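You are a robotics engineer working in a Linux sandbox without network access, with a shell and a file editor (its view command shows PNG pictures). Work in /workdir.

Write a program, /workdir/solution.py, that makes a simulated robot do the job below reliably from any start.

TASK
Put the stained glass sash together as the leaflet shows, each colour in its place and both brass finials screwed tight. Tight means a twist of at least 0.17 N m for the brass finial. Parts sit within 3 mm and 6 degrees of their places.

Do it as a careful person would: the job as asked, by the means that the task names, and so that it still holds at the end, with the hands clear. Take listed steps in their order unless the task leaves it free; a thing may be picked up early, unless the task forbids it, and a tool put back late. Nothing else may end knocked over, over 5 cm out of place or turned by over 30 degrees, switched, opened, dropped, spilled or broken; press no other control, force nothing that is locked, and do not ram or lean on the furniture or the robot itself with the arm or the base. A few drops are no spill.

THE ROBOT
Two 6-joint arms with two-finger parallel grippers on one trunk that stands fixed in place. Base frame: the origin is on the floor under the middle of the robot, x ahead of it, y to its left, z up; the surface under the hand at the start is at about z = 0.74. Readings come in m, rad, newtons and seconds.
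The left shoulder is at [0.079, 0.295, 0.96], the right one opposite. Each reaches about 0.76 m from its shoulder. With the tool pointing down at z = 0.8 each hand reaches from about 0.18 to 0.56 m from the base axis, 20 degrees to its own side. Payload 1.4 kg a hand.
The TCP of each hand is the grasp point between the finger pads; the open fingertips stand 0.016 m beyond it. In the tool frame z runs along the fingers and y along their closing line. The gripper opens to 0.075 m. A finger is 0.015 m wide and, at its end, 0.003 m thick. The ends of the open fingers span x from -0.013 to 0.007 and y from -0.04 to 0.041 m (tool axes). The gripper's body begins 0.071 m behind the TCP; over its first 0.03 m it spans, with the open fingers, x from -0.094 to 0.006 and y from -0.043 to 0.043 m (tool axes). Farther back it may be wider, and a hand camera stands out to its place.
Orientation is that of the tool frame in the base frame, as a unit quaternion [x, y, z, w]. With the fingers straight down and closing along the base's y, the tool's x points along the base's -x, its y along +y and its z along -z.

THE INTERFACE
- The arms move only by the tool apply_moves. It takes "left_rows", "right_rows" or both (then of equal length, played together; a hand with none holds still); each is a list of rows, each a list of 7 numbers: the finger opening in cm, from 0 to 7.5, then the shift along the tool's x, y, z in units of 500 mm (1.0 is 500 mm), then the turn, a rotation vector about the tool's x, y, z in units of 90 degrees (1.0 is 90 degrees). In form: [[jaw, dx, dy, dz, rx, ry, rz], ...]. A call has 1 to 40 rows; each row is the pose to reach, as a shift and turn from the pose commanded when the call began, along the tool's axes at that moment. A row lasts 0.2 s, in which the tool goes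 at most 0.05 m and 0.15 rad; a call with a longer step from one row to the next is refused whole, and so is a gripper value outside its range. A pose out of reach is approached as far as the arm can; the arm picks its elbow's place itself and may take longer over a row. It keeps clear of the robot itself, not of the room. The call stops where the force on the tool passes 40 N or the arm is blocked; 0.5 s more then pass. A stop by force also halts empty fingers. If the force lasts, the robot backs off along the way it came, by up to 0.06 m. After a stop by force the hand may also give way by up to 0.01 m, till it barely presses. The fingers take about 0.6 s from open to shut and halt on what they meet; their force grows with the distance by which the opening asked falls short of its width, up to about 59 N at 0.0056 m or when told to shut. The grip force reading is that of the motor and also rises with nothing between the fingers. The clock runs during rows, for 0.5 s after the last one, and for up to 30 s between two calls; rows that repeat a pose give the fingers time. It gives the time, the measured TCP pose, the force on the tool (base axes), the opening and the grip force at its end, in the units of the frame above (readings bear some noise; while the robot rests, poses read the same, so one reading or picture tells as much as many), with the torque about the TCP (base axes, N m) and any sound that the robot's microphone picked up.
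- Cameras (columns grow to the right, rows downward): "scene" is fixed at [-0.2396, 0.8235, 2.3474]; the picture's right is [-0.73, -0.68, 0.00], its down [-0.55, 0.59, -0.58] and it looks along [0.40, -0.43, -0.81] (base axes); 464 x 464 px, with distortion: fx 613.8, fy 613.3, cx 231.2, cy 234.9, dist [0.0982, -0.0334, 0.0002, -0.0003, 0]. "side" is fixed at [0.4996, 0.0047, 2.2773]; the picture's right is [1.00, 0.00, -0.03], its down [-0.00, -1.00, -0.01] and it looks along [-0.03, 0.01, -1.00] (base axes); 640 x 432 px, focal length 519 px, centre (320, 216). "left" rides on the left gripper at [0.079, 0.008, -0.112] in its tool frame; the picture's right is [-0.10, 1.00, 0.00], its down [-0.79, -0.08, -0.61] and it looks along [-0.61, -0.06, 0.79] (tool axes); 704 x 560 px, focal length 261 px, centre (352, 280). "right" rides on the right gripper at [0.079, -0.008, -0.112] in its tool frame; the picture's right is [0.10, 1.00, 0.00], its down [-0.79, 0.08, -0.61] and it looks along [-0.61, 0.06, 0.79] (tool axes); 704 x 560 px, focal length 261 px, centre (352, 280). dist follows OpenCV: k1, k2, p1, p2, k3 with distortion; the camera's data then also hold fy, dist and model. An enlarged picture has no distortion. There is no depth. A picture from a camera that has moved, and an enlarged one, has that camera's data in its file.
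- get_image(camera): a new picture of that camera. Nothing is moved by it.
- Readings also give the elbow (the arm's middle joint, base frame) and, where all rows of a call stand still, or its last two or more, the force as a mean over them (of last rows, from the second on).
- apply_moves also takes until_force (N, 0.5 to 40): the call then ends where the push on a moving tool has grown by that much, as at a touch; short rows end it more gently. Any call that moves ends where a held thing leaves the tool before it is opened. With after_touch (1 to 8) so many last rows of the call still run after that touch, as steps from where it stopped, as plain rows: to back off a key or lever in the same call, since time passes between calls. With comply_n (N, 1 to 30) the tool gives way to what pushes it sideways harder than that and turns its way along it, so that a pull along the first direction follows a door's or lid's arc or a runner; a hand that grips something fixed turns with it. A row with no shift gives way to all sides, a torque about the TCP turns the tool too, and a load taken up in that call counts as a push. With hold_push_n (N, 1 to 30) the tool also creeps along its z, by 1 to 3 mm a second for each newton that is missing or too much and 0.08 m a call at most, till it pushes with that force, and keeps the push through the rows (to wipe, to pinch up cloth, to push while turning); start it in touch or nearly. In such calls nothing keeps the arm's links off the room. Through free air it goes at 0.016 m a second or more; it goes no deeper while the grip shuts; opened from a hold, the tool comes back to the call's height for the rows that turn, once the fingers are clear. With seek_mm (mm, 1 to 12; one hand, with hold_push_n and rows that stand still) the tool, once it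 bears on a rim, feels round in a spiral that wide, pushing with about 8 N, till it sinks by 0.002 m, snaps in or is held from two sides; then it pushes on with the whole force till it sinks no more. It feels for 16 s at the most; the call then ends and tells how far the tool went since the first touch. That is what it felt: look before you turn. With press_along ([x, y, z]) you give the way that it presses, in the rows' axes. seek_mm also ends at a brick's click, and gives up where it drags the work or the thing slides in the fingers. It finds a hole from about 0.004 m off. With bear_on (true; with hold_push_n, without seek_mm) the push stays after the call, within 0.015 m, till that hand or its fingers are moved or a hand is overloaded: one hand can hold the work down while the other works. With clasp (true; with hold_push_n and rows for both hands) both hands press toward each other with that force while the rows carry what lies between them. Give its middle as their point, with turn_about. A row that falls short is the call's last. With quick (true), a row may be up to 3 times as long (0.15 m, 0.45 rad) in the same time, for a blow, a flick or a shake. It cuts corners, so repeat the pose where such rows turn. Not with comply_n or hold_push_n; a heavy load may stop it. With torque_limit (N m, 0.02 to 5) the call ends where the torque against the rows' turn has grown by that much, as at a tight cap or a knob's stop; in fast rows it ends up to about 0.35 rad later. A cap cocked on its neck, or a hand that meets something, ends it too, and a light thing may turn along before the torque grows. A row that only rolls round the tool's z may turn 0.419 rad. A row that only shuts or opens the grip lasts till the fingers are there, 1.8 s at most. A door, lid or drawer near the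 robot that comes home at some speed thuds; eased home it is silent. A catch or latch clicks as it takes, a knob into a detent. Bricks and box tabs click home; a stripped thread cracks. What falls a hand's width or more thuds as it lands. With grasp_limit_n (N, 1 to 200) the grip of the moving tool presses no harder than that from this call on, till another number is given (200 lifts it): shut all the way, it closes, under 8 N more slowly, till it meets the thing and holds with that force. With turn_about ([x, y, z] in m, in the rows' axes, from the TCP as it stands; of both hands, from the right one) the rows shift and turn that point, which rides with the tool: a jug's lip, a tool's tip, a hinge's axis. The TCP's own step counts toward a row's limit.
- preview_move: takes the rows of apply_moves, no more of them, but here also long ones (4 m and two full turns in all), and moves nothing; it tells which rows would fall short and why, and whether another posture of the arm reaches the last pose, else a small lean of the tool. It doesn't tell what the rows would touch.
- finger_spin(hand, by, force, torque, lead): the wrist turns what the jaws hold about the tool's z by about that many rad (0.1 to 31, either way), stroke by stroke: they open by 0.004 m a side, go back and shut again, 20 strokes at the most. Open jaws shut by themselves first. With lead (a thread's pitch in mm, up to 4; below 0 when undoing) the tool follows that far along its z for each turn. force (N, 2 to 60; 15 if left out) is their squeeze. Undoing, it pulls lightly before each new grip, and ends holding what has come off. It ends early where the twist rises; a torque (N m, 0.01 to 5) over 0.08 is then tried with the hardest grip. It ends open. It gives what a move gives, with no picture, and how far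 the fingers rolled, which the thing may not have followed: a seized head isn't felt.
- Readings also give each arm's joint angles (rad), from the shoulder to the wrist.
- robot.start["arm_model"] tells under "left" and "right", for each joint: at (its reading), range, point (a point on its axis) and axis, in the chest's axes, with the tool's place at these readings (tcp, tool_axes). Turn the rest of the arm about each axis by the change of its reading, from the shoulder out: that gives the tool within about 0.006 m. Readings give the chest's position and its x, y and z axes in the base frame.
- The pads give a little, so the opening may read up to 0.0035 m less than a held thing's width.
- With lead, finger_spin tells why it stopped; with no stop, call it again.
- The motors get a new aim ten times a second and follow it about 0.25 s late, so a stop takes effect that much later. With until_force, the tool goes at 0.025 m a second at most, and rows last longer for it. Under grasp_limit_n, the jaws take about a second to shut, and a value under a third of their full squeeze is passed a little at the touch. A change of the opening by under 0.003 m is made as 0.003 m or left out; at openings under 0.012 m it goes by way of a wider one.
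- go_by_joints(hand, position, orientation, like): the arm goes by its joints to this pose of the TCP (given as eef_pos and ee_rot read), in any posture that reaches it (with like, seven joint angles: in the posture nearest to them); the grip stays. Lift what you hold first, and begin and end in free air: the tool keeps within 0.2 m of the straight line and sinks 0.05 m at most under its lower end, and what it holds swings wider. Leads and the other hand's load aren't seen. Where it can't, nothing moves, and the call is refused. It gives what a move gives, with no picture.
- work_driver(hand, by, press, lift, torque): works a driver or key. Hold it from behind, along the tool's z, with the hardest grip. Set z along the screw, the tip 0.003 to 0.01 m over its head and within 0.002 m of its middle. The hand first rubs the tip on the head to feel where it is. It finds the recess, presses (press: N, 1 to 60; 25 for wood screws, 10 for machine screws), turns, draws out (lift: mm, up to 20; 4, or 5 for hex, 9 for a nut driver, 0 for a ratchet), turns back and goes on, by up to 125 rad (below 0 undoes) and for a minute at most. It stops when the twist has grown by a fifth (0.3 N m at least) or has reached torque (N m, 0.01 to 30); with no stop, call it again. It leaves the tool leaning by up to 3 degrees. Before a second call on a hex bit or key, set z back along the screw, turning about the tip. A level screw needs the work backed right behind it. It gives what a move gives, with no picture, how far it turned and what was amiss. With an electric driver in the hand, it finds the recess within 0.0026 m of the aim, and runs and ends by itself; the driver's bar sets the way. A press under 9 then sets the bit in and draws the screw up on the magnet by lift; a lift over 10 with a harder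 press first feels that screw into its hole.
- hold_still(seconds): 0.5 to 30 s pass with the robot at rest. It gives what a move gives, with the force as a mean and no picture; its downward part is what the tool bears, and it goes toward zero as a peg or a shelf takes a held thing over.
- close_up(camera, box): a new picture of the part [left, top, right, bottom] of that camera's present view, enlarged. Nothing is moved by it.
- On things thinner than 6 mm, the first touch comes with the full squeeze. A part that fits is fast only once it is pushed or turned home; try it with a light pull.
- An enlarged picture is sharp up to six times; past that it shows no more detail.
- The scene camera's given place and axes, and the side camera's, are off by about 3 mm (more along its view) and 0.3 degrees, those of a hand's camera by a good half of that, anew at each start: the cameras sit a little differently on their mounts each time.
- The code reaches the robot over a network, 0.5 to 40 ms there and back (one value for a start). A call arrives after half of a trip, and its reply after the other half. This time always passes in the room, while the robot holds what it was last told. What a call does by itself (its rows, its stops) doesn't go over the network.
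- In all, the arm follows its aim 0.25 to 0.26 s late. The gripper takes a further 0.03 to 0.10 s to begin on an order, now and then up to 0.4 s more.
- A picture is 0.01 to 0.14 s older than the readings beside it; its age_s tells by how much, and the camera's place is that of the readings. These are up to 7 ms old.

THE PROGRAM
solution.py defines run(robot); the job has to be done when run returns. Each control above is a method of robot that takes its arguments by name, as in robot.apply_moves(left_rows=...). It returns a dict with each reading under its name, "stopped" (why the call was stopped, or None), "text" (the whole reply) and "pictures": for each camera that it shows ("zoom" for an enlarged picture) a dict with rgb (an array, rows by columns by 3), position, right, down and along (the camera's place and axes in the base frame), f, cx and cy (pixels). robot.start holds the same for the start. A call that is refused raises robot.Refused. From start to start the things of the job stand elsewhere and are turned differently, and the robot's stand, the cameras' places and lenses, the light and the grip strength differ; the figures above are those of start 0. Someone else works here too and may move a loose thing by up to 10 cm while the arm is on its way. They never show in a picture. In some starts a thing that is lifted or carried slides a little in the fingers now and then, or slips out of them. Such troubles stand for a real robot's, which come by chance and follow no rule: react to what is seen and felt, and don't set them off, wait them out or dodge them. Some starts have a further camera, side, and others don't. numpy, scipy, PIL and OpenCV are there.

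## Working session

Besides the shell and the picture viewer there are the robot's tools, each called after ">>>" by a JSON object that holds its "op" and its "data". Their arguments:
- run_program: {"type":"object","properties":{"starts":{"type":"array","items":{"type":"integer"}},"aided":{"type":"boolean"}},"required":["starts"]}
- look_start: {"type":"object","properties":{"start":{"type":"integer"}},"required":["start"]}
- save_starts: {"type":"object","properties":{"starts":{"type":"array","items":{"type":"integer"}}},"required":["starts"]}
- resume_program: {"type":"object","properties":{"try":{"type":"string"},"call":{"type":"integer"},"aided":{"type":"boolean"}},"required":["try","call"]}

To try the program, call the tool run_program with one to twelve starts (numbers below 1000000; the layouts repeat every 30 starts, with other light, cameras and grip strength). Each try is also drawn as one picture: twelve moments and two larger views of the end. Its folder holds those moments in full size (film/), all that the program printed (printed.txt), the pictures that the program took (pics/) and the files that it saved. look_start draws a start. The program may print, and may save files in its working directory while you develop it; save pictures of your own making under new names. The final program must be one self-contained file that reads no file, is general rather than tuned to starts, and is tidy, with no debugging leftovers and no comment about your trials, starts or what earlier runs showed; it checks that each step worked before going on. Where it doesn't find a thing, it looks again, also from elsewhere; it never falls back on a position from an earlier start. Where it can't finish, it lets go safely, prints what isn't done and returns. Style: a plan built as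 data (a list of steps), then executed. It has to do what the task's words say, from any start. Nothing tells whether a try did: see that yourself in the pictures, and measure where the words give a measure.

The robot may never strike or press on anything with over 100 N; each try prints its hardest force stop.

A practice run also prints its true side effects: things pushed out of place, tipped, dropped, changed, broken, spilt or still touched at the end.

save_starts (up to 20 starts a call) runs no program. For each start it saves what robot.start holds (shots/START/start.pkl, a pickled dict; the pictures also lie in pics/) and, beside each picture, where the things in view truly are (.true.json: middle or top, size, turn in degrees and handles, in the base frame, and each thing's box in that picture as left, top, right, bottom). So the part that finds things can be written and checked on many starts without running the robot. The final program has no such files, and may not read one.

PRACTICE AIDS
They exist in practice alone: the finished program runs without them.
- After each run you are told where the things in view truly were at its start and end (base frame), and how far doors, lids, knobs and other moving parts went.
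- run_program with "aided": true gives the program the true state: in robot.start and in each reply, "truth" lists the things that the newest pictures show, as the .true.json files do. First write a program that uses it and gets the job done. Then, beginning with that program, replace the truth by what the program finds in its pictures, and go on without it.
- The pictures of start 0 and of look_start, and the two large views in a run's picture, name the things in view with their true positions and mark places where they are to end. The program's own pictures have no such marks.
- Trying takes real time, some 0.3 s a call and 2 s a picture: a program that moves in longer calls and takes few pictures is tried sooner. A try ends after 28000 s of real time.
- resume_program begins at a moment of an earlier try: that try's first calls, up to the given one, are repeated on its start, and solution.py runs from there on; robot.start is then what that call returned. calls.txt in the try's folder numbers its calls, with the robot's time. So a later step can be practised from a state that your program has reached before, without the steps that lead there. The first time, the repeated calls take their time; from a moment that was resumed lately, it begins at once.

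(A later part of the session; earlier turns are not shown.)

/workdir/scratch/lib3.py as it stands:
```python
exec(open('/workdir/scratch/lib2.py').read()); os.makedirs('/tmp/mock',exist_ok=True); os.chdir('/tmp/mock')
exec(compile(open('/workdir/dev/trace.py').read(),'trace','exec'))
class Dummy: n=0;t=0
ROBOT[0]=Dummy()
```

>>> {"op": "run_program", "data": {"starts": [421,423,424,426,400,402,407,411,414,417,418,495]}}

```text
start 421: the program ran to its end; ended at 1543 s after 932 calls; force stops 0; side effects: none; picture: runs/040_start421/film.png
truly, at the start (base frame, m): sash frame middle [0.663, 0.039, 0.837], turned -59.0 degrees; upright bar middle [0.326, 0.428, 0.828], turned -103.0 degrees; upright bar middle [0.394, 0.412, 0.828], turned -103.0 degrees; blue pane middle [0.308, 0.287, 0.778], turned -90.0 degrees; red pane middle [0.489, -0.266, 0.778], turned -102.0 degrees; blue pane middle [0.372, -0.24, 0.778], turned -102.0 degrees; yellow pane middle [0.431, -0.253, 0.778], turned -102.0 degrees; green pane middle [0.428, 0.287, 0.778], turned -90.0 degrees; yellow pane middle [0.368, 0.287, 0.778], turned -90.0 degrees; cross bar middle [0.682, 0.268, 0.747], turned 8.0 degrees; cross bar middle [0.458, 0.06, 0.747], turned -138.0 degrees; cross bar middle [0.521, -0.027, 0.747], turned -85.0 degrees; head rail middle [0.304, 0.033, 0.75], turned -70.0 degrees; brass finial middle [0.613, 0.435, 0.752], turned -116.0 degrees; brass finial middle [0.433, -0.111, 0.752], turned 110.0 degrees; mullion block middle [0.36, 0.42, 0.751], turned -103.0 degrees
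truly, at the end (base frame, m): sash frame middle [0.348, 0.028, 0.837], turned -89.0 degrees; upright bar middle [0.348, 0.072, 0.831], turned 91.0 degrees; upright bar middle [0.349, -0.016, 0.831], turned 91.0 degrees; blue pane middle [0.348, 0.116, 0.798], turned -89.0 degrees; red pane middle [0.348, 0.028, 0.798], turned -90.0 degrees; blue pane middle [0.349, -0.06, 0.798], turned -89.0 degrees; yellow pane middle [0.349, -0.059, 0.87], turned -89.0 degrees; green pane middle [0.348, 0.028, 0.87], turned 91.0 degrees; yellow pane middle [0.347, 0.116, 0.87], turned -90.0 degrees; cross bar middle [0.348, 0.027, 0.834], turned -90.0 degrees; cross bar middle [0.348, 0.116, 0.834], turned 91.0 degrees; cross bar middle [0.35, -0.06, 0.834], turned 91.0 degrees; head rail middle [0.348, 0.028, 0.913], turned -89.0 degrees; brass finial middle [0.347, 0.164, 0.939], turned -139.0 degrees; brass finial middle [0.35, -0.108, 0.939], turned -142.0 degrees; mullion block middle [0.36, 0.42, 0.751], turned -103.0 degrees
done 19 of 19 troubles 0 []

start 423: the program ran to its end; ended at 1485 s after 887 calls; force stops 0; side effects: none; picture: runs/040_start423/film.png
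truly, at the start (base frame, m): sash frame middle [0.593, 0.056, 0.837], turned -24.0 degrees; upright bar middle [0.382, 0.425, 0.828], turned -100.0 degrees; upright bar middle [0.451, 0.413, 0.828], turned -100.0 degrees; blue pane middle [0.324, 0.286, 0.778], turned -88.0 degrees; red pane middle [0.395, -0.246, 0.778], turned -89.0 degrees; blue pane middle [0.275, -0.249, 0.778], turned -89.0 degrees; yellow pane middle [0.335, -0.248, 0.778], turned -89.0 degrees; green pane middle [0.444, 0.29, 0.778], turned -88.0 degrees; yellow pane middle [0.384, 0.288, 0.778], turned -88.0 degrees; cross bar middle [0.221, 0.352, 0.747], turned -152.0 degrees; cross bar middle [0.51, -0.121, 0.747], turned -116.0 degrees; cross bar middle [0.326, -0.388, 0.747], turned -176.0 degrees; head rail middle [0.294, 0.086, 0.75], turned 133.0 degrees; brass finial middle [0.292, 0.384, 0.752], turned 97.0 degrees; brass finial middle [0.483, -0.203, 0.752], turned -133.0 degrees; pane rack middle [0.384, 0.288, 0.75], turned -88.0 degrees
truly, at the end (base frame, m): sash frame middle [0.377, 0.012, 0.837], turned 90.0 degrees; upright bar middle [0.377, 0.056, 0.831], turned 90.0 degrees; upright bar middle [0.376, -0.032, 0.831], turned 89.0 degrees; blue pane middle [0.377, 0.1, 0.798], turned -91.0 degrees; red pane middle [0.377, 0.012, 0.798], turned -90.0 degrees; blue pane middle [0.376, -0.075, 0.798], turned -90.0 degrees; yellow pane middle [0.376, -0.076, 0.87], turned -90.0 degrees; green pane middle [0.377, 0.012, 0.87], turned 90.0 degrees; yellow pane middle [0.378, 0.1, 0.87], turned 89.0 degrees; cross bar middle [0.377, 0.1, 0.834], turned -91.0 degrees; cross bar middle [0.377, 0.012, 0.834], turned -90.0 degrees; cross bar middle [0.376, -0.076, 0.834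], turned -90.0 degrees; head rail middle [0.377, 0.013, 0.913], turned 89.0 degrees; brass finial middle [0.378, 0.149, 0.939], turned 133.0 degrees; brass finial middle [0.376, -0.124, 0.939], turned -80.0 degrees; mullion block middle [0.416, 0.419, 0.751], turned -100.0 degrees
done 19 of 19 troubles 0 []

start 424: the program ran to its end; ended at 1623 s after 962 calls; force stops 0; side effects: none; picture: runs/040_start424/film.png
truly, at the start (base frame, m): sash frame middle [0.511, -0.037, 0.837], turned -83.0 degrees; upright bar middle [0.371, 0.38, 0.828], turned -80.0 degrees; upright bar middle [0.44, 0.392, 0.828], turned -80.0 degrees; blue pane middle [0.492, 0.201, 0.778], turned -86.0 degrees; red pane middle [0.534, -0.303, 0.778], turned -105.0 degrees; blue pane middle [0.418, -0.271, 0.778], turned -105.0 degrees; yellow pane middle [0.476, -0.287, 0.778], turned -105.0 degrees; green pane middle [0.612, 0.21, 0.778], turned -86.0 degrees; yellow pane middle [0.552, 0.205, 0.778], turned -86.0 degrees; cross bar middle [0.364, 0.193, 0.747], turned -69.0 degrees; cross bar middle [0.257, -0.15, 0.747], turned 87.0 degrees; cross bar middle [0.69, 0.09, 0.747], turned 132.0 degrees; head rail middle [0.311, -0.081, 0.75], turned -86.0 degrees; brass finial middle [0.694, 0.276, 0.752], turned -36.0 degrees; brass finial middle [0.412, -0.169, 0.752], turned -134.0 degrees; mullion block middle [0.406, 0.386, 0.751], turned -80.0 degrees
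truly, at the end (base frame, m): sash frame middle [0.369, 0.063, 0.837], turned -82.0 degrees; upright bar middle [0.375, 0.02, 0.831], turned 98.0 degrees; upright bar middle [0.362, 0.106, 0.831], turned 98.0 degrees; blue pane middle [0.355, 0.15, 0.798], turned -82.0 degrees; red pane middle [0.368, 0.062, 0.798], turned -82.0 degrees; blue pane middle [0.381, -0.024, 0.798], turned -81.0 degrees; yellow pane middle [0.382, -0.024, 0.87], turned -81.0 degrees; green pane middle [0.368, 0.063, 0.87], turned -82.0 degrees; yellow pane middle [0.357, 0.149, 0.87], turned -82.0 degrees; cross bar middle [0.356, 0.15, 0.834], turned -82.0 degrees; cross bar middle [0.382, -0.024, 0.834], turned 99.0 degrees; cross bar middle [0.369, 0.062, 0.834], turned 99.0 degrees; head rail middle [0.369, 0.063, 0.913], turned -82.0 degrees; brass finial middle [0.349, 0.198, 0.939], turned 117.0 degrees; brass finial middle [0.389, -0.071, 0.939], turned -74.0 degrees; mullion block middle [0.406, 0.386, 0.751], turned -80.0 degrees
done 19 of 19 troubles 1 ['52:the left hand was stopped: stopped in row 21 (left hand): th']

start 426: the program ran to its end; ended at 1568 s after 894 calls; force stops 0; side effects: none; picture: runs/040_start426/film.png
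truly, at the start (base frame, m): sash frame middle [0.651, 0.03, 0.837], turned 143.0 degrees; upright bar middle [0.42, 0.428, 0.828], turned -120.0 degrees; upright bar middle [0.48, 0.393, 0.828], turned -120.0 degrees; blue pane middle [0.432, 0.279, 0.778], turned -112.0 degrees; red pane middle [0.582, -0.313, 0.778], turned -107.0 degrees; blue pane middle [0.467, -0.278, 0.778], turned -107.0 degrees; yellow pane middle [0.524, -0.296, 0.778], turned -107.0 degrees; green pane middle [0.543, 0.234, 0.778], turned -112.0 degrees; yellow pane middle [0.487, 0.257, 0.778], turned -112.0 degrees; cross bar middle [0.628, 0.22, 0.747], turned 66.0 degrees; cross bar middle [0.448, -0.02, 0.747], turned -79.0 degrees; cross bar middle [0.554, -0.193, 0.747], turned -169.0 degrees; head rail middle [0.322, 0.028, 0.75], turned 99.0 degrees; brass finial middle [0.294, 0.352, 0.752], turned 134.0 degrees; brass finial middle [0.348, -0.215, 0.752], turned 92.0 degrees; mullion block middle [0.45, 0.41, 0.751], turned -120.0 degrees
truly, at the end (base frame, m): sash frame middle [0.357, 0.005, 0.837], turned 90.0 degrees; upright bar middle [0.356, 0.049, 0.831], turned 90.0 degrees; upright bar middle [0.357, -0.039, 0.831], turned 91.0 degrees; blue pane middle [0.355, 0.092, 0.798], turned -90.0 degrees; red pane middle [0.357, 0.005, 0.798], turned -90.0 degrees; blue pane middle [0.357, -0.083, 0.798], turned -89.0 degrees; yellow pane middle [0.356, -0.083, 0.87], turned -89.0 degrees; green pane middle [0.356, 0.005, 0.87], turned 91.0 degrees; yellow pane middle [0.356, 0.092, 0.87], turned 91.0 degrees; cross bar middle [0.356, 0.092, 0.834], turned 90.0 degrees; cross bar middle [0.357, -0.083, 0.834], turned -89.0 degrees; cross bar middle [0.356, 0.005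, 0.834], turned -90.0 degrees; head rail middle [0.357, 0.004, 0.913], turned 90.0 degrees; brass finial middle [0.355, 0.141, 0.939], turned 118.0 degrees; brass finial middle [0.358, -0.131, 0.939], turned -67.0 degrees; mullion block middle [0.45, 0.41, 0.751], turned -120.0 degrees
done 19 of 19 troubles 0 []

start 400: the program ran to its end; ended at 107 s after 57 calls; force stops 0; side effects: none; picture: runs/040_start400/film.png
truly, at the start (base frame, m): sash frame middle [0.686, -0.023, 0.837], turned 122.0 degrees; upright bar middle [0.427, 0.28, 0.828], turned -89.0 degrees; upright bar middle [0.497, 0.281, 0.828], turned -89.0 degrees; blue pane middle [0.572, 0.209, 0.778], turned -86.0 degrees; red pane middle [0.605, -0.332, 0.778], turned -61.0 degrees; blue pane middle [0.5, -0.389, 0.778], turned -61.0 degrees; yellow pane middle [0.552, -0.36, 0.778], turned -61.0 degrees; green pane middle [0.692, 0.218, 0.778], turned -86.0 degrees; yellow pane middle [0.632, 0.214, 0.778], turned -86.0 degrees; cross bar middle [0.533, 0.096, 0.747], turned -104.0 degrees; cross bar middle [0.441, 0.145, 0.747], turned -2.0 degrees; cross bar middle [0.357, -0.32, 0.747], turned -85.0 degrees; head rail middle [0.439, -0.05, 0.75], turned -97.0 degrees; brass finial middle [0.353, 0.316, 0.752], turned 177.0 degrees; brass finial middle [0.391, -0.429, 0.752], turned -134.0 degrees; mullion block middle [0.462, 0.281, 0.751], turned -89.0 degrees
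truly, at the end (base frame, m): sash frame middle [0.686, -0.023, 0.837], turned 122.0 degrees; upright bar middle [0.427, 0.28, 0.828], turned -89.0 degrees; upright bar middle [0.497, 0.281, 0.828], turned -89.0 degrees; blue pane middle [0.572, 0.209, 0.778], turned -86.0 degrees; red pane middle [0.605, -0.332, 0.778], turned -61.0 degrees; blue pane middle [0.5, -0.389, 0.778], turned -61.0 degrees; yellow pane middle [0.552, -0.36, 0.778], turned -61.0 degrees; green pane middle [0.692, 0.218, 0.778], turned -86.0 degrees; yellow pane middle [0.632, 0.214, 0.778], turned -86.0 degrees; cross bar middle [0.533, 0.096, 0.747], turned -104.0 degrees; cross bar middle [0.441, 0.145, 0.747], turned -2.0 degrees; cross bar middle [0.357, -0.32, 0.747], turned -85.0 degrees; head rail middle [0.439, -0.05, 0.75], turned -97.0 degrees; brass finial middle [0.353, 0.316, 0.752], turned 177.0 degrees; brass finial middle [0.391, -0.429, 0.752], turned -134.0 degrees
done 1 of 19 troubles 3 ["Trouble('there is no room for the frame')"]

start 402: the program ran to its end; ended at 1602 s after 1028 calls; force stops 0; side effects: none; picture: runs/040_start402/film.png
truly, at the start (base frame, m): sash frame middle [0.674, 0.068, 0.837], turned -18.0 degrees; upright bar middle [0.442, 0.526, 0.828], turned -98.0 degrees; upright bar middle [0.512, 0.517, 0.828], turned -98.0 degrees; blue pane middle [0.374, 0.383, 0.778], turned -97.0 degrees; red pane middle [0.573, -0.184, 0.778], turned -91.0 degrees; blue pane middle [0.453, -0.183, 0.778], turned -91.0 degrees; yellow pane middle [0.513, -0.184, 0.778], turned -91.0 degrees; green pane middle [0.493, 0.369, 0.778], turned -97.0 degrees; yellow pane middle [0.433, 0.376, 0.778], turned -97.0 degrees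; cross bar middle [0.563, 0.227, 0.747], turned 172.0 degrees; cross bar middle [0.448, 0.055, 0.747], turned -40.0 degrees; cross bar middle [0.342, -0.218, 0.747], turned -8.0 degrees; head rail middle [0.445, -0.085, 0.75], turned 8.0 degrees; brass finial middle [0.358, 0.517, 0.752], turned 159.0 degrees; brass finial middle [0.313, -0.165, 0.752], turned 28.0 degrees; pane rack middle [0.433, 0.376, 0.75], turned -97.0 degrees
truly, at the end (base frame, m): sash frame middle [0.343, 0.068, 0.837], turned -88.0 degrees; upright bar middle [0.342, 0.112, 0.831], turned 91.0 degrees; upright bar middle [0.344, 0.024, 0.831], turned 92.0 degrees; blue pane middle [0.34, 0.156, 0.798], turned 91.0 degrees; blue pane middle [0.345, -0.02, 0.798], turned -88.0 degrees; yellow pane middle [0.345, -0.019, 0.87], turned -88.0 degrees; green pane middle [0.343, 0.067, 0.87], turned 92.0 degrees; yellow pane middle [0.341, 0.156, 0.87], turned 92.0 degrees; cross bar middle [0.345, -0.02, 0.834], turned -88.0 degrees; cross bar middle [0.343, 0.068, 0.834], turned 92.0 degrees; head rail middle [0.342, 0.069, 0.913], turned 92.0 degrees; brass finial middle [0.339, 0.204, 0.939], turned 125.0 degrees; brass finial middle [0.347, -0.068, 0.939], turned -166.0 degrees; pane rack middle [0.432, 0.376, 0.75], turned -96.0 degrees; mullion block middle [0.476, 0.521, 0.751], turned -98.0 degrees
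done 19 of 19 troubles 0 []

start 407: the program ran to its end; ended at 1518 s after 883 calls; force stops 0; side effects: none; picture: runs/040_start407/film.png
truly, at the start (base frame, m): sash frame middle [0.48, 0.0, 0.837], turned -90.0 degrees; upright bar middle [0.279, 0.266, 0.828], turned -60.0 degrees; upright bar middle [0.339, 0.302, 0.828], turned -60.0 degrees; blue pane middle [0.435, 0.281, 0.778], turned -105.0 degrees; red pane middle [0.416, -0.267, 0.778], turned -77.0 degrees; blue pane middle [0.299, -0.295, 0.778], turned -77.0 degrees; yellow pane middle [0.358, -0.281, 0.778], turned -77.0 degrees; green pane middle [0.551, 0.25, 0.778], turned -105.0 degrees; yellow pane middle [0.493, 0.266, 0.778], turned -105.0 degrees; cross bar middle [0.41, -0.016, 0.747], turned 77.0 degrees; cross bar middle [0.555, -0.099, 0.747], turned 89.0 degrees; cross bar middle [0.547, 0.011, 0.747], turned 92.0 degrees; head rail middle [0.311, -0.038, 0.75], turned 86.0 degrees; brass finial middle [0.665, 0.017, 0.752], turned -167.0 degrees; brass finial middle [0.401, -0.176, 0.752], turned -130.0 degrees; pane rack middle [0.358, -0.281, 0.75], turned -77.0 degrees
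truly, at the end (base frame, m): sash frame middle [0.325, 0.0, 0.837], turned -101.0 degrees; upright bar middle [0.317, -0.042, 0.831], turned -101.0 degrees; upright bar middle [0.332, 0.044, 0.831], turned -100.0 degrees; blue pane middle [0.34, 0.087, 0.798], turned 79.0 degrees; red pane middle [0.325, 0.0, 0.798], turned 79.0 degrees; blue pane middle [0.309, -0.086, 0.798], turned 79.0 degrees; yellow pane middle [0.308, -0.086, 0.87], turned 79.0 degrees; green pane middle [0.325, 0.001, 0.87], turned 79.0 degrees; yellow pane middle [0.34, 0.086, 0.87], turned 79.0 degrees; cross bar middle [0.341, 0.087, 0.834], turned 79.0 degrees; cross bar middle [0.325, 0.0, 0.834], turned 79.0 degrees; cross bar middle [0.308, -0.086, 0.834], turned 79.0 degrees; head rail middle [0.324, 0.001, 0.913], turned 79.0 degrees; brass finial middle [0.299, -0.133, 0.939], turned -111.0 degrees; brass finial middle [0.35, 0.134, 0.939], turned -152.0 degrees; mullion block middle [0.309, 0.284, 0.751], turned -60.0 degrees
done 19 of 19 troubles 1 ["703:the finial isn't where it was"]

start 411: the program ran to its end; ended at 1776 s after 1033 calls; force stops 0; side effects: none; picture: runs/040_start411/film.png
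truly, at the start (base frame, m): sash frame middle [0.597, 0.034, 0.837], turned 145.0 degrees; upright bar middle [0.358, 0.386, 0.828], turned -74.0 degrees; upright bar middle [0.425, 0.405, 0.828], turned -74.0 degrees; blue pane middle [0.382, 0.243, 0.778], turned -88.0 degrees; red pane middle [0.487, -0.238, 0.778], turned -73.0 degrees; blue pane middle [0.372, -0.273, 0.778], turned -73.0 degrees; yellow pane middle [0.43, -0.256, 0.778], turned -73.0 degrees; green pane middle [0.502, 0.246, 0.778], turned -88.0 degrees; yellow pane middle [0.442, 0.245, 0.778], turned -88.0 degrees; cross bar middle [0.608, 0.253, 0.747], turned -97.0 degrees; cross bar middle [0.382, 0.153, 0.747], turned 33.0 degrees; cross bar middle [0.319, -0.132, 0.747], turned 88.0 degrees; head rail middle [0.275, 0.091, 0.75], turned 95.0 degrees; brass finial middle [0.251, 0.29, 0.752], turned 169.0 degrees; brass finial middle [0.583, -0.312, 0.752], turned 178.0 degrees; mullion block middle [0.391, 0.395, 0.751], turned -74.0 degrees
truly, at the end (base frame, m): sash frame middle [0.371, 0.001, 0.837], turned 89.0 degrees; upright bar middle [0.371, -0.043, 0.831], turned -91.0 degrees; upright bar middle [0.372, 0.045, 0.831], turned 89.0 degrees; blue pane middle [0.372, 0.089, 0.798], turned -91.0 degrees; red pane middle [0.371, 0.001, 0.798], turned 89.0 degrees; blue pane middle [0.37, -0.087, 0.798], turned -91.0 degrees; yellow pane middle [0.37, -0.086, 0.87], turned -90.0 degrees; green pane middle [0.37, 0.001, 0.87], turned -91.0 degrees; yellow pane middle [0.372, 0.088, 0.87], turned -91.0 degrees; cross bar middle [0.371, 0.001, 0.834], turned 89.0 degrees; cross bar middle [0.372, 0.088, 0.834], turned -91.0 degrees; cross bar middle [0.37, -0.087, 0.834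], turned 90.0 degrees; head rail middle [0.372, 0.002, 0.913], turned 90.0 degrees; brass finial middle [0.373, 0.137, 0.939], turned -43.0 degrees; brass finial middle [0.37, -0.135, 0.939], turned -80.0 degrees; mullion block middle [0.391, 0.395, 0.751], turned -74.0 degrees
done 19 of 19 troubles 2 ['831:the right hand was stopped: stopped in row 6 (right hand): t']

start 414: the program ran to its end; ended at 1586 s after 933 calls; force stops 0; side effects: none; picture: runs/040_start414/film.png
truly, at the start (base frame, m): sash frame middle [0.512, -0.028, 0.837], turned -74.0 degrees; upright bar middle [0.297, 0.366, 0.828], turned -110.0 degrees; upright bar middle [0.363, 0.342, 0.828], turned -110.0 degrees; blue pane middle [0.4, 0.235, 0.778], turned -91.0 degrees; red pane middle [0.539, -0.374, 0.778], turned -106.0 degrees; blue pane middle [0.423, -0.342, 0.778], turned -106.0 degrees; yellow pane middle [0.481, -0.358, 0.778], turned -106.0 degrees; green pane middle [0.52, 0.233, 0.778], turned -91.0 degrees; yellow pane middle [0.46, 0.234, 0.778], turned -91.0 degrees; cross bar middle [0.262, -0.273, 0.747], turned 82.0 degrees; cross bar middle [0.635, 0.218, 0.747], turned -79.0 degrees; cross bar middle [0.651, -0.364, 0.747], turned -89.0 degrees; head rail middle [0.317, -0.142, 0.75], turned 88.0 degrees; brass finial middle [0.363, 0.08, 0.752], turned 115.0 degrees; brass finial middle [0.257, -0.351, 0.752], turned -103.0 degrees; mullion block middle [0.33, 0.354, 0.751], turned -110.0 degrees
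truly, at the end (base frame, m): sash frame middle [0.359, -0.021, 0.837], turned -91.0 degrees; upright bar middle [0.36, 0.022, 0.831], turned 89.0 degrees; upright bar middle [0.358, -0.065, 0.831], turned 89.0 degrees; blue pane middle [0.362, 0.066, 0.798], turned -92.0 degrees; red pane middle [0.358, -0.021, 0.798], turned -91.0 degrees; blue pane middle [0.357, -0.109, 0.798], turned -91.0 degrees; yellow pane middle [0.356, -0.108, 0.87], turned 89.0 degrees; green pane middle [0.358, -0.022, 0.87], turned 89.0 degrees; yellow pane middle [0.361, 0.066, 0.87], turned 88.0 degrees; cross bar middle [0.359, -0.021, 0.834], turned 88.0 degrees; cross bar middle [0.361, 0.067, 0.834], turned 88.0 degrees; cross bar middle [0.357, -0.109, 0.834], turned 89.0 degrees; head rail middle [0.358, -0.021, 0.913], turned 89.0 degrees; brass finial middle [0.363, 0.115, 0.939], turned 106.0 degrees; brass finial middle [0.356, -0.157, 0.939], turned -167.0 degrees; mullion block middle [0.329, 0.354, 0.751], turned -110.0 degrees
done 19 of 19 troubles 1 ["96:the finial isn't where it was"]

start 417: the program ran to its end; ended at 1564 s after 990 calls; force stops 0; side effects: none; picture: runs/040_start417/film.png
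truly, at the start (base frame, m): sash frame middle [0.616, 0.167, 0.837], turned -14.0 degrees; upright bar middle [0.439, 0.519, 0.828], turned -82.0 degrees; upright bar middle [0.508, 0.529, 0.828], turned -82.0 degrees; blue pane middle [0.359, 0.369, 0.778], turned -81.0 degrees; red pane middle [0.557, -0.209, 0.778], turned -92.0 degrees; blue pane middle [0.437, -0.205, 0.778], turned -92.0 degrees; yellow pane middle [0.497, -0.207, 0.778], turned -92.0 degrees; green pane middle [0.477, 0.387, 0.778], turned -81.0 degrees; yellow pane middle [0.418, 0.378, 0.778], turned -81.0 degrees; cross bar middle [0.533, 0.003, 0.747], turned -153.0 degrees; cross bar middle [0.347, 0.253, 0.747], turned 164.0 degrees; cross bar middle [0.43, 0.033, 0.747], turned 169.0 degrees; head rail middle [0.332, 0.039, 0.75], turned -93.0 degrees; brass finial middle [0.565, 0.414, 0.752], turned 85.0 degrees; brass finial middle [0.686, -0.042, 0.752], turned -60.0 degrees; pane rack middle [0.418, 0.378, 0.75], turned -81.0 degrees
truly, at the end (base frame, m): sash frame middle [0.325, 0.0, 0.837], turned -91.0 degrees; upright bar middle [0.324, -0.044, 0.831], turned 89.0 degrees; upright bar middle [0.326, 0.044, 0.831], turned 89.0 degrees; blue pane middle [0.326, 0.088, 0.798], turned 89.0 degrees; red pane middle [0.325, 0.0, 0.798], turned -91.0 degrees; blue pane middle [0.324, -0.088, 0.798], turned -90.0 degrees; yellow pane middle [0.324, -0.087, 0.87], turned -90.0 degrees; green pane middle [0.324, 0.001, 0.87], turned 89.0 degrees; yellow pane middle [0.325, 0.088, 0.87], turned 90.0 degrees; cross bar middle [0.325, 0.0, 0.834], turned -91.0 degrees; cross bar middle [0.326, 0.088, 0.834], turned 90.0 degrees; cross bar middle [0.324, -0.087, 0.834], turned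 89.0 degrees; head rail middle [0.324, 0.0, 0.913], turned -91.0 degrees; brass finial middle [0.326, 0.136, 0.939], turned 105.0 degrees; brass finial middle [0.324, -0.136, 0.939], turned 100.0 degrees; pane rack middle [0.417, 0.378, 0.75], turned -81.0 degrees
done 19 of 19 troubles 2 ["604:the head rail isn't where it was"]

start 418: the program ran to its end; ended at 1621 s after 956 calls; force stops 0; side effects: none; picture: runs/040_start418/film.png
truly, at the start (base frame, m): sash frame middle [0.485, 0.071, 0.837], turned -95.0 degrees; upright bar middle [0.342, 0.418, 0.828], turned -98.0 degrees; upright bar middle [0.411, 0.409, 0.828], turned -98.0 degrees; blue pane middle [0.465, 0.309, 0.778], turned -94.0 degrees; red pane middle [0.538, -0.162, 0.778], turned -69.0 degrees; blue pane middle [0.425, -0.204, 0.778], turned -69.0 degrees; yellow pane middle [0.482, -0.183, 0.778], turned -69.0 degrees; green pane middle [0.584, 0.301, 0.778], turned -94.0 degrees; yellow pane middle [0.524, 0.305, 0.778], turned -94.0 degrees; cross bar middle [0.625, -0.029, 0.747], turned 112.0 degrees; cross bar middle [0.342, -0.022, 0.747], turned 164.0 degrees; cross bar middle [0.324, -0.14, 0.747], turned -154.0 degrees; head rail middle [0.356, 0.198, 0.75], turned -94.0 degrees; brass finial middle [0.7, 0.231, 0.752], turned -179.0 degrees; brass finial middle [0.64, 0.043, 0.752], turned -4.0 degrees; mullion block middle [0.377, 0.414, 0.751], turned -98.0 degrees
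truly, at the end (base frame, m): sash frame middle [0.339, 0.039, 0.837], turned -90.0 degrees; upright bar middle [0.339, 0.083, 0.831], turned 90.0 degrees; upright bar middle [0.338, -0.005, 0.831], turned 90.0 degrees; blue pane middle [0.339, 0.127, 0.798], turned -90.0 degrees; red pane middle [0.339, 0.039, 0.798], turned 90.0 degrees; blue pane middle [0.338, -0.049, 0.798], turned -90.0 degrees; yellow pane middle [0.338, -0.048, 0.87], turned -90.0 degrees; green pane middle [0.339, 0.039, 0.87], turned -90.0 degrees; yellow pane middle [0.339, 0.127, 0.87], turned 90.0 degrees; cross bar middle [0.339, 0.039, 0.834], turned -90.0 degrees; cross bar middle [0.339, 0.126, 0.834], turned -90.0 degrees; cross bar middle [0.338, -0.049, 0.834], turned -90.0 degrees; head rail middle [0.339, 0.04, 0.913], turned 90.0 degrees; brass finial middle [0.338, -0.097, 0.939], turned -169.0 degrees; brass finial middle [0.339, 0.175, 0.939], turned 128.0 degrees; mullion block middle [0.376, 0.414, 0.751], turned -98.0 degrees
done 19 of 19 troubles 0 []

start 495: the program ran to its end; ended at 1754 s after 1015 calls; force stops 0; side effects: none; picture: runs/040_start495/film.png
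truly, at the start (base frame, m): sash frame middle [0.661, 0.074, 0.837], turned -166.0 degrees; upright bar middle [0.51, 0.373, 0.828], turned -120.0 degrees; upright bar middle [0.571, 0.338, 0.828], turned -120.0 degrees; blue pane middle [0.471, 0.23, 0.778], turned -99.0 degrees; red pane middle [0.595, -0.309, 0.778], turned -112.0 degrees; blue pane middle [0.484, -0.265, 0.778], turned -112.0 degrees; yellow pane middle [0.54, -0.287, 0.778], turned -112.0 degrees; green pane middle [0.589, 0.212, 0.778], turned -99.0 degrees; yellow pane middle [0.53, 0.221, 0.778], turned -99.0 degrees; cross bar middle [0.479, -0.158, 0.747], turned 133.0 degrees; cross bar middle [0.346, 0.173, 0.747], turned 62.0 degrees; cross bar middle [0.714, -0.057, 0.747], turned -91.0 degrees; head rail middle [0.336, -0.041, 0.75], turned -96.0 degrees; brass finial middle [0.393, 0.271, 0.752], turned 111.0 degrees; brass finial middle [0.548, -0.13, 0.752], turned -109.0 degrees; pane rack middle [0.54, -0.287, 0.75], turned -112.0 degrees
truly, at the end (base frame, m): sash frame middle [0.374, -0.074, 0.837], turned -91.0 degrees; upright bar middle [0.374, -0.031, 0.831], turned 90.0 degrees; upright bar middle [0.373, -0.118, 0.831], turned 89.0 degrees; blue pane middle [0.375, 0.014, 0.798], turned -91.0 degrees; red pane middle [0.373, -0.074, 0.798], turned -91.0 degrees; blue pane middle [0.372, -0.162, 0.798], turned -91.0 degrees; yellow pane middle [0.372, -0.162, 0.87], turned -91.0 degrees; green pane middle [0.374, -0.075, 0.87], turned -91.0 degrees; yellow pane middle [0.375, 0.014, 0.87], turned 89.0 degrees; cross bar middle [0.374, -0.074, 0.834], turned -91.0 degrees; cross bar middle [0.375, 0.013, 0.834], turned 89.0 degrees; cross bar middle [0.372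, -0.162, 0.834], turned 90.0 degrees; head rail middle [0.373, -0.074, 0.913], turned -91.0 degrees; brass finial middle [0.376, 0.062, 0.939], turned 151.0 degrees; brass finial middle [0.372, -0.21, 0.939], turned -108.0 degrees
done 19 of 19 troubles 2 ["123:the finial isn't where it was"]
```

```bash
cd /workdir; grep -v -e '^  File' -e '^    [a-zA-Z~^]' -e '^     ' runs/040_start400/log.txt | cut -c1-170 | tail -42; ls runs/040_start400/*.pkl; for s in 424 407 411 414 417 495; do echo == $s; grep -A1 '###' runs/040_start$s/log.txt | grep -v '^--' | cut -c1-260; done
```

```text
[0 0s w1] TASK 0 find the parts
[3 4s w7]  overview left hand 0.00 ['frame', 'rack', 'rack', 'block', 'head rail', 'cross bar', 'cross bar', 'cross bar', 'finial', 'finial']
[19 27s w90]  overview right hand 0.00 ['frame', 'rack', 'rack', 'block', 'head rail', 'cross bar', 'cross bar', 'cross bar', 'finial', 'finial']
[25 27s w246]   prove block True [49. 31.] 52/52/51
[26 27s w258]   prove head rail True [44. -5.] 67
[28 27s w273]   prove cross bar True [44. 14.] 64
[31 27s w284]   prove cross bar True [53.  9.] 59
[36 27s w304]   look r finial 0.48/0.48/0.50/0.48/0.08/0.35/0.12 d[ 0.   0.9 -0.2  0.1 -0.  -0. ]
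[36 27s w304]   prove finial True [ 39. -43.] 48 48 50 48 8 35 12
[38 27s w310]   look r finial 0.43/0.44/0.45/0.44/0.11/0.17/0.12 d[ 0.  -0.2  0.   0.1 -0.  -0. ]
[38 27s w310]   prove finial True [36. 31.] 43 44 45 44 11 17 12
[40 66s w318]  overview left hand 0.50 ['frame', 'rack', 'rack', 'cross bar']
[43 66s w358]   prove rack True [63. 22.] 55/56/59/39
[45 66s w387]   prove cross bar True [ 36. -31.] 54
[47 85s w391]  overview right hand 0.57 ['frame', 'rack']
[48 85s w412]   prove rack True [ 55. -34.] 61/64/63/61
[50 94s w419]  overview left hand 0.51 ['frame']
[52 98s w431]  overview right hand 0.59 ['frame']
[54 103s w445]  overview left hand 0.57 ['frame']
[55 103s w449]   prove frame True [70. -3.] 59
[57 107s w455]  overview right hand 0.60 []
[57 107s w455] TASK 1 bring the frame and the parts in reach
[57 107s w466] ### Couldn't bring the frame and the parts in reach yet: there is no room for the frame.
[57 107s w466]     at prepare > best_preparation
[57 107s w468] ### Couldn't bring the frame and the parts in reach yet: there is no room for the frame.
[57 107s w468]     at prepare > best_preparation
[57 107s w470] ### Couldn't bring the frame and the parts in reach yet: there is no room for the frame.
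[57 107s w470]     at prepare > best_preparation
[57 107s w470] Traceback (most recent call last):
<run_path>.Trouble: there is no room for the frame

During handling of the above exception, another exception occurred:

Traceback (most recent call last):
KeyboardInterrupt

[57 107s w470] END 1 {'go_by_joints': [2, 2.8899999999999997, 0], 'apply_moves': [8, 32.27, 63], 'get_image': [8, 15.45, 0], 'close_up': [39, 156.68999999999997, 0]} cpu 
runs/040_start400/fail_0057.pkl
runs/040_start400/state_0000.pkl
runs/040_start400/state_0057.pkl
== 424
[52 82s w327] ### Couldn't bring the frame and the parts in reach yet: the left hand was stopped: stopped in row 21 (left hand): the held thing left the tool; the commanded pose is now the measured one.
[52 82s w327]     at prepare > carry > travel > follow > send
== 407
[703 1184s w3433] ### Couldn't put on the finial at 136 mm yet: the finial isn't where it was.
[703 1184s w3433]     at install > transfer > take > locate
== 411
[303 467s w1449] ### Couldn't set in the blue pane at -87.4 mm yet: the right hand was stopped: stopped in row 6 (right hand): the held thing left the tool; the commanded pose is now the measured one.
[303 467s w1449]     at install > transfer > extract > trace > follow > send
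[831 1393s w3764] ### Couldn't put on the finial at 136 mm yet: the right hand was stopped: stopped in row 6 (right hand): the held thing left the tool; the commanded pose is now the measured one.
[831 1393s w3764]     at install > fetch > prepare > carry > travel > follow > send
== 414
[96 150s w513] ### Couldn't bring the frame and the parts in reach yet: the finial isn't where it was.
[96 150s w513]     at prepare > carry > take > locate
== 417
[87 141s w493] ### Couldn't bring the frame and the parts in reach yet: the finial isn't where it was.
[87 141s w493]     at prepare > carry > set_down > locate
[604 873s w2690] ### Couldn't set in the head rail at 0 mm yet: the head rail isn't where it was.
[604 873s w2690]     at install > transfer > take > locate
== 495
[77 165s w591] ### Couldn't bring the frame and the parts in reach yet: the cross bar isn't where it was.
[77 165s w591]     at prepare > carry > set_down > locate
[123 244s w785] ### Couldn't bring the frame and the parts in reach yet: the finial isn't where it was.
[123 244s w785]     at prepare > carry > take > locate
```

```bash
cd /workdir && cat src/j_survey.py
```

```text
# ---------------------------------------------------------------------------------------------------------------------
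# Finding the things on the table.

THINGS = ["frame", "rack", "rack", "block", "head rail"] + 3 * ["cross bar"] + 2 * ["finial"]
LOOKOUTS = np.array([[0.1, -0.3, 1.7, 1.5, np.pi / 2, 0], [0.6, 0, 1.45, 1.5, np.pi / 2, 0], [-0.1, 0.45, 1, 1.5, np.pi / 2, -0.5],
                     [-0.75, 0.3, 1.1, 1.5, np.pi / 2, -0.9], [0.9, 0.4, 1.05, 1.5, np.pi / 2, -0.5],
                     [-0.3, 0.5, 0.95, 1.5, np.pi / 2, 0.6], [0.3, 0.5, 0.95, 1.5, np.pi / 2, 0.4],
                     [-0.35, 0.05, 1.35, 1.5, np.pi / 2, -0.2]])
LIKELY, PROVEN = 0.35, 0.38
BOXES = set(RESTS) - {"finial"}


class Surveyor(Hands):
    def __init__(self, robot):
        super().__init__(robot)
        self.groups, self.missing, self.marks, self.random = [], [], [], np.random.default_rng(0)
        for kind in THINGS:
            base = Body(self.scene.filter, kind, None, np.eye(4), doubt(0, 0))
            self.groups.append([base] + [Body(self.scene.filter, name, base, local, doubt([1, 0.4, 0.2], [1.2, 0.4, 1]))
                                         for name, local in CONTENTS.get(kind, [])])
        self.blank, self.lookouts = self.scene.save(), LOOKOUTS

    def lose(self, body):
        """Takes a body out of the scene, with all that it carries, to be searched for."""
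        group = [body] + [other for other in self.scene.bodies if other.carrier is body]
        self.scene.bodies = [other for other in self.scene.bodies if other not in group]
        self.missing.append(group)

    def overview(self, arm):
        """A whole view from a hand's camera, fitted to the known bodies, and the materials of its pixels; None if it doesn't fit."""
        view, before = self.picture(arm.camera), self.scene.save()
        if arm.camera.table_colour is None:
            arm.camera.table_colour = table_colour(view)
        supports = fit(self.scene, [view], self.scene.bodies)
        if supports and np.median(list(supports.values())) < PROVEN:
            self.scene.restore(before)
            return view, None
        labels = materials_in(view)
        self.marks.append(at_points(view, labels, SPOTS, UNKNOWN))
        trusted = np.array(self.marks[min(2, len(self.marks) // 3):])
        self.scene.table = ConvexHull(largest_patch((trusted == TABLE).any(axis=0))[:, :2]).equations
        return view, labels

    def adopt(self, group, views, guesses, needed):
        """Adds a group to the scene if, from one of the guesses (a pose and its doubt), enough of its edges are found."""
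        scene, base, before, results = self.scene, group[0], self.scene.save(), []
        for guess in guesses:
            base.put(None, *guess)
            base.jog(60, 12)
            for pane in group[1:] if base.kind == "rack" else []:
                pane.kind = glass_of(views[-1], materials_in(views[-1]), pane.pose())
            scene.bodies += group
            supports = fit(scene, views, group, within=min(0.012, base.shape.radius / 12))
            results.append((min(supports.get(base, 0), np.mean([supports.get(body, 0) for body in group])), scene.save()))
            scene.restore(before)
        share, after = max(results, key=lambda result: result[0])
        if share > needed:
            scene.restore(after)
            self.missing.remove(group)
        return share > needed

    def prove(self, template, view, T, fallen):
        """Looks closely whether a group rests at a likely pose. A fallen part has to fit better, as it may lean a little instead."""
        scene, group, kind = self.scene, template.group, template.group[0].kind
        inner, may_lean = apply(T, np.vstack([points for _, points in template.inner])), fallen and kind in BOXES
        if not in_sight(scene, view, inner) or may_lean and gaps(inner[None], 0, scene.poses())[0] < -1 * MM:
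            return False
        close = self.picture(view.camera, apply(T, template.corners))
        if template.radius < 0.05:
            labels, rests = materials_in(close), RESTS[kind] if fallen else [template.rest]
            guesses = [Template(group, rest).refined(scene, close, labels, T) @ rest for rest in rests]
        else:
            guesses = T @ turn(Z, [0, np.pi][:1 + (kind == "upright")]) @ template.rest
        guesses = [(at_rest(kind, guess), doubt(0, 0)) for guess in guesses]
        proven = self.adopt(group, [view, close], guesses, PROVEN + 0.12 * may_lean)
        if proven and kind == "finial":
            with contextlib.suppress(Lost):
                self.locate(group, [view.camera.carrier])
        return proven

    def hunt(self, group, view, labels):
        """For a part that may stand or lean anyhow: where a stray patch could be it, both cameras look there. Tells whether they did."""
        scene, (part,), patch = self.scene, group, stray_patch(self.scene, view, labels, group[0].shape.material)
        if len(patch) < 100:
            return False
        sightings = [sighting(scene, view, labels, part.shape.material, patch)]
        T, score = covering_pose(scene, sightings, part.shape, self.random)
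        if score < LIKELY:
            return False
        part.put(None, T)
        scene.bodies.append(part)
        try:
            eyes = self.watch_any(part)
        finally:
            scene.bodies.remove(part)
        overviews = [(view, labels) for view, labels in map(self.overview, eyes) if labels is not None]
        sightings += [sighting(scene, view, labels, part.shape.material, view.project(corners(part))[0]) for view, labels in overviews]
        T, score = covering_pose(scene, sightings, part.shape, self.random)
        if overviews and score > LIKELY:
            views = [self.picture(view.camera, apply(T, part.shape.box)) for view, _ in overviews]
            self.adopt(group, views, [(guess, doubt(4, 5)) for guess in look_alikes(part.kind, T)], PROVEN)
        return True

    def look_for_missing(self, arm, fallen):
        """Searches a hand's view for what is missing; what has fallen may lie in any way."""
        view, labels = self.overview(arm)
        if labels is None:
            return
        absent = set()
        for group in list(self.missing):
            kind = group[0].kind
            for rest in RESTS.get(kind, [np.eye(4)])[:None if fallen else 1] if kind not in absent else []:
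                template = Template(group, rest)
                found = template.search(self.scene, view, labels) if template.radius > 0.05 or self.scene.bodies else []
                if any(score > LIKELY and self.prove(template, view, T, fallen) for score, T in found):
                    break
            else:
                absent.add(kind)
        for group in self.missing if fallen else []:
            if group[0].kind in BOXES and self.hunt(group, view, labels):
                break

    def look_round(self, least, fallen):
        """Looks from one place after another till nothing is missing."""
        for number, (posture, arm) in enumerate(itertools.product(self.lookouts, self.arms)):
            if number >= least and not self.missing:
                return
            self.travel(arm, posture)
            self.look_for_missing(arm, fallen)
        if self.missing:
            self.lookouts = LOOKOUTS + self.random.uniform(-1, 1, LOOKOUTS.shape) * [0.2, 0.05, 0.1, 0, 0.15, 0.5]
            raise Trouble("not found: " + ", ".join(group[0].kind for group in self.missing))

    def survey(self):
        """Finds the table, the things on it and the leaflet's stand, which hides a patch of the table."""
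        self.scene.restore(self.blank)
        self.missing, self.marks, self.scene.table = list(self.groups), [], None
        self.look_round(8, False)
        marks = np.array(self.marks[2:])
        patch = largest_patch((marks == PAPER).any(axis=0) & (marks != TABLE).all(axis=0) & (self.scene.inside_table(SPOTS) > 0))
        if len(patch) > 50:
            hull = ConvexHull(patch[:, :2])
            front = np.argmin(np.ptp(patch[hull.simplices, 1], axis=1) * hull.equations[:, 0])
            yaw = np.arctan2(hull.equations[front, 0], -hull.equations[front, 1])
            T = shift(patch[hull.simplices[front, 0]]) @ turn(Z, yaw)
            x, y, _ = apply(inverse(T), patch).T
            self.scene.add("leaflet", None, T @ shift((x[y < 0.04].min() + x[y < 0.04].max()) / 2 * X), doubt(0, 0))
```

```bash
cd /workdir && export OMP_NUM_THREADS=1 && python scratch/pv.py 040_start400/state_0057.pkl 2>&1 | tail -3; ls runs/040_start400/pics | head -20; cat scratch/pv.py | cut -c1-220
```

```text
000_left.json
000_left.png
000_right.json
000_right.png
000_scene.json
000_scene.png
000_side.json
000_side.png
003_left.json
003_left.png
004_zoom.json
004_zoom.png
006_zoom.json
006_zoom.png
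007_zoom.json
007_zoom.png
008_zoom.json
008_zoom.png
010_zoom.json
010_zoom.png
exec(open('/workdir/scratch/lib3.py').read())
plan_view([(f,load('/workdir/'+('scratch/' if f[:3]=='st/' else 'runs/')+f).scene.poses()) for f in sys.argv[1:]],'/workdir/scratch/a.png')
```

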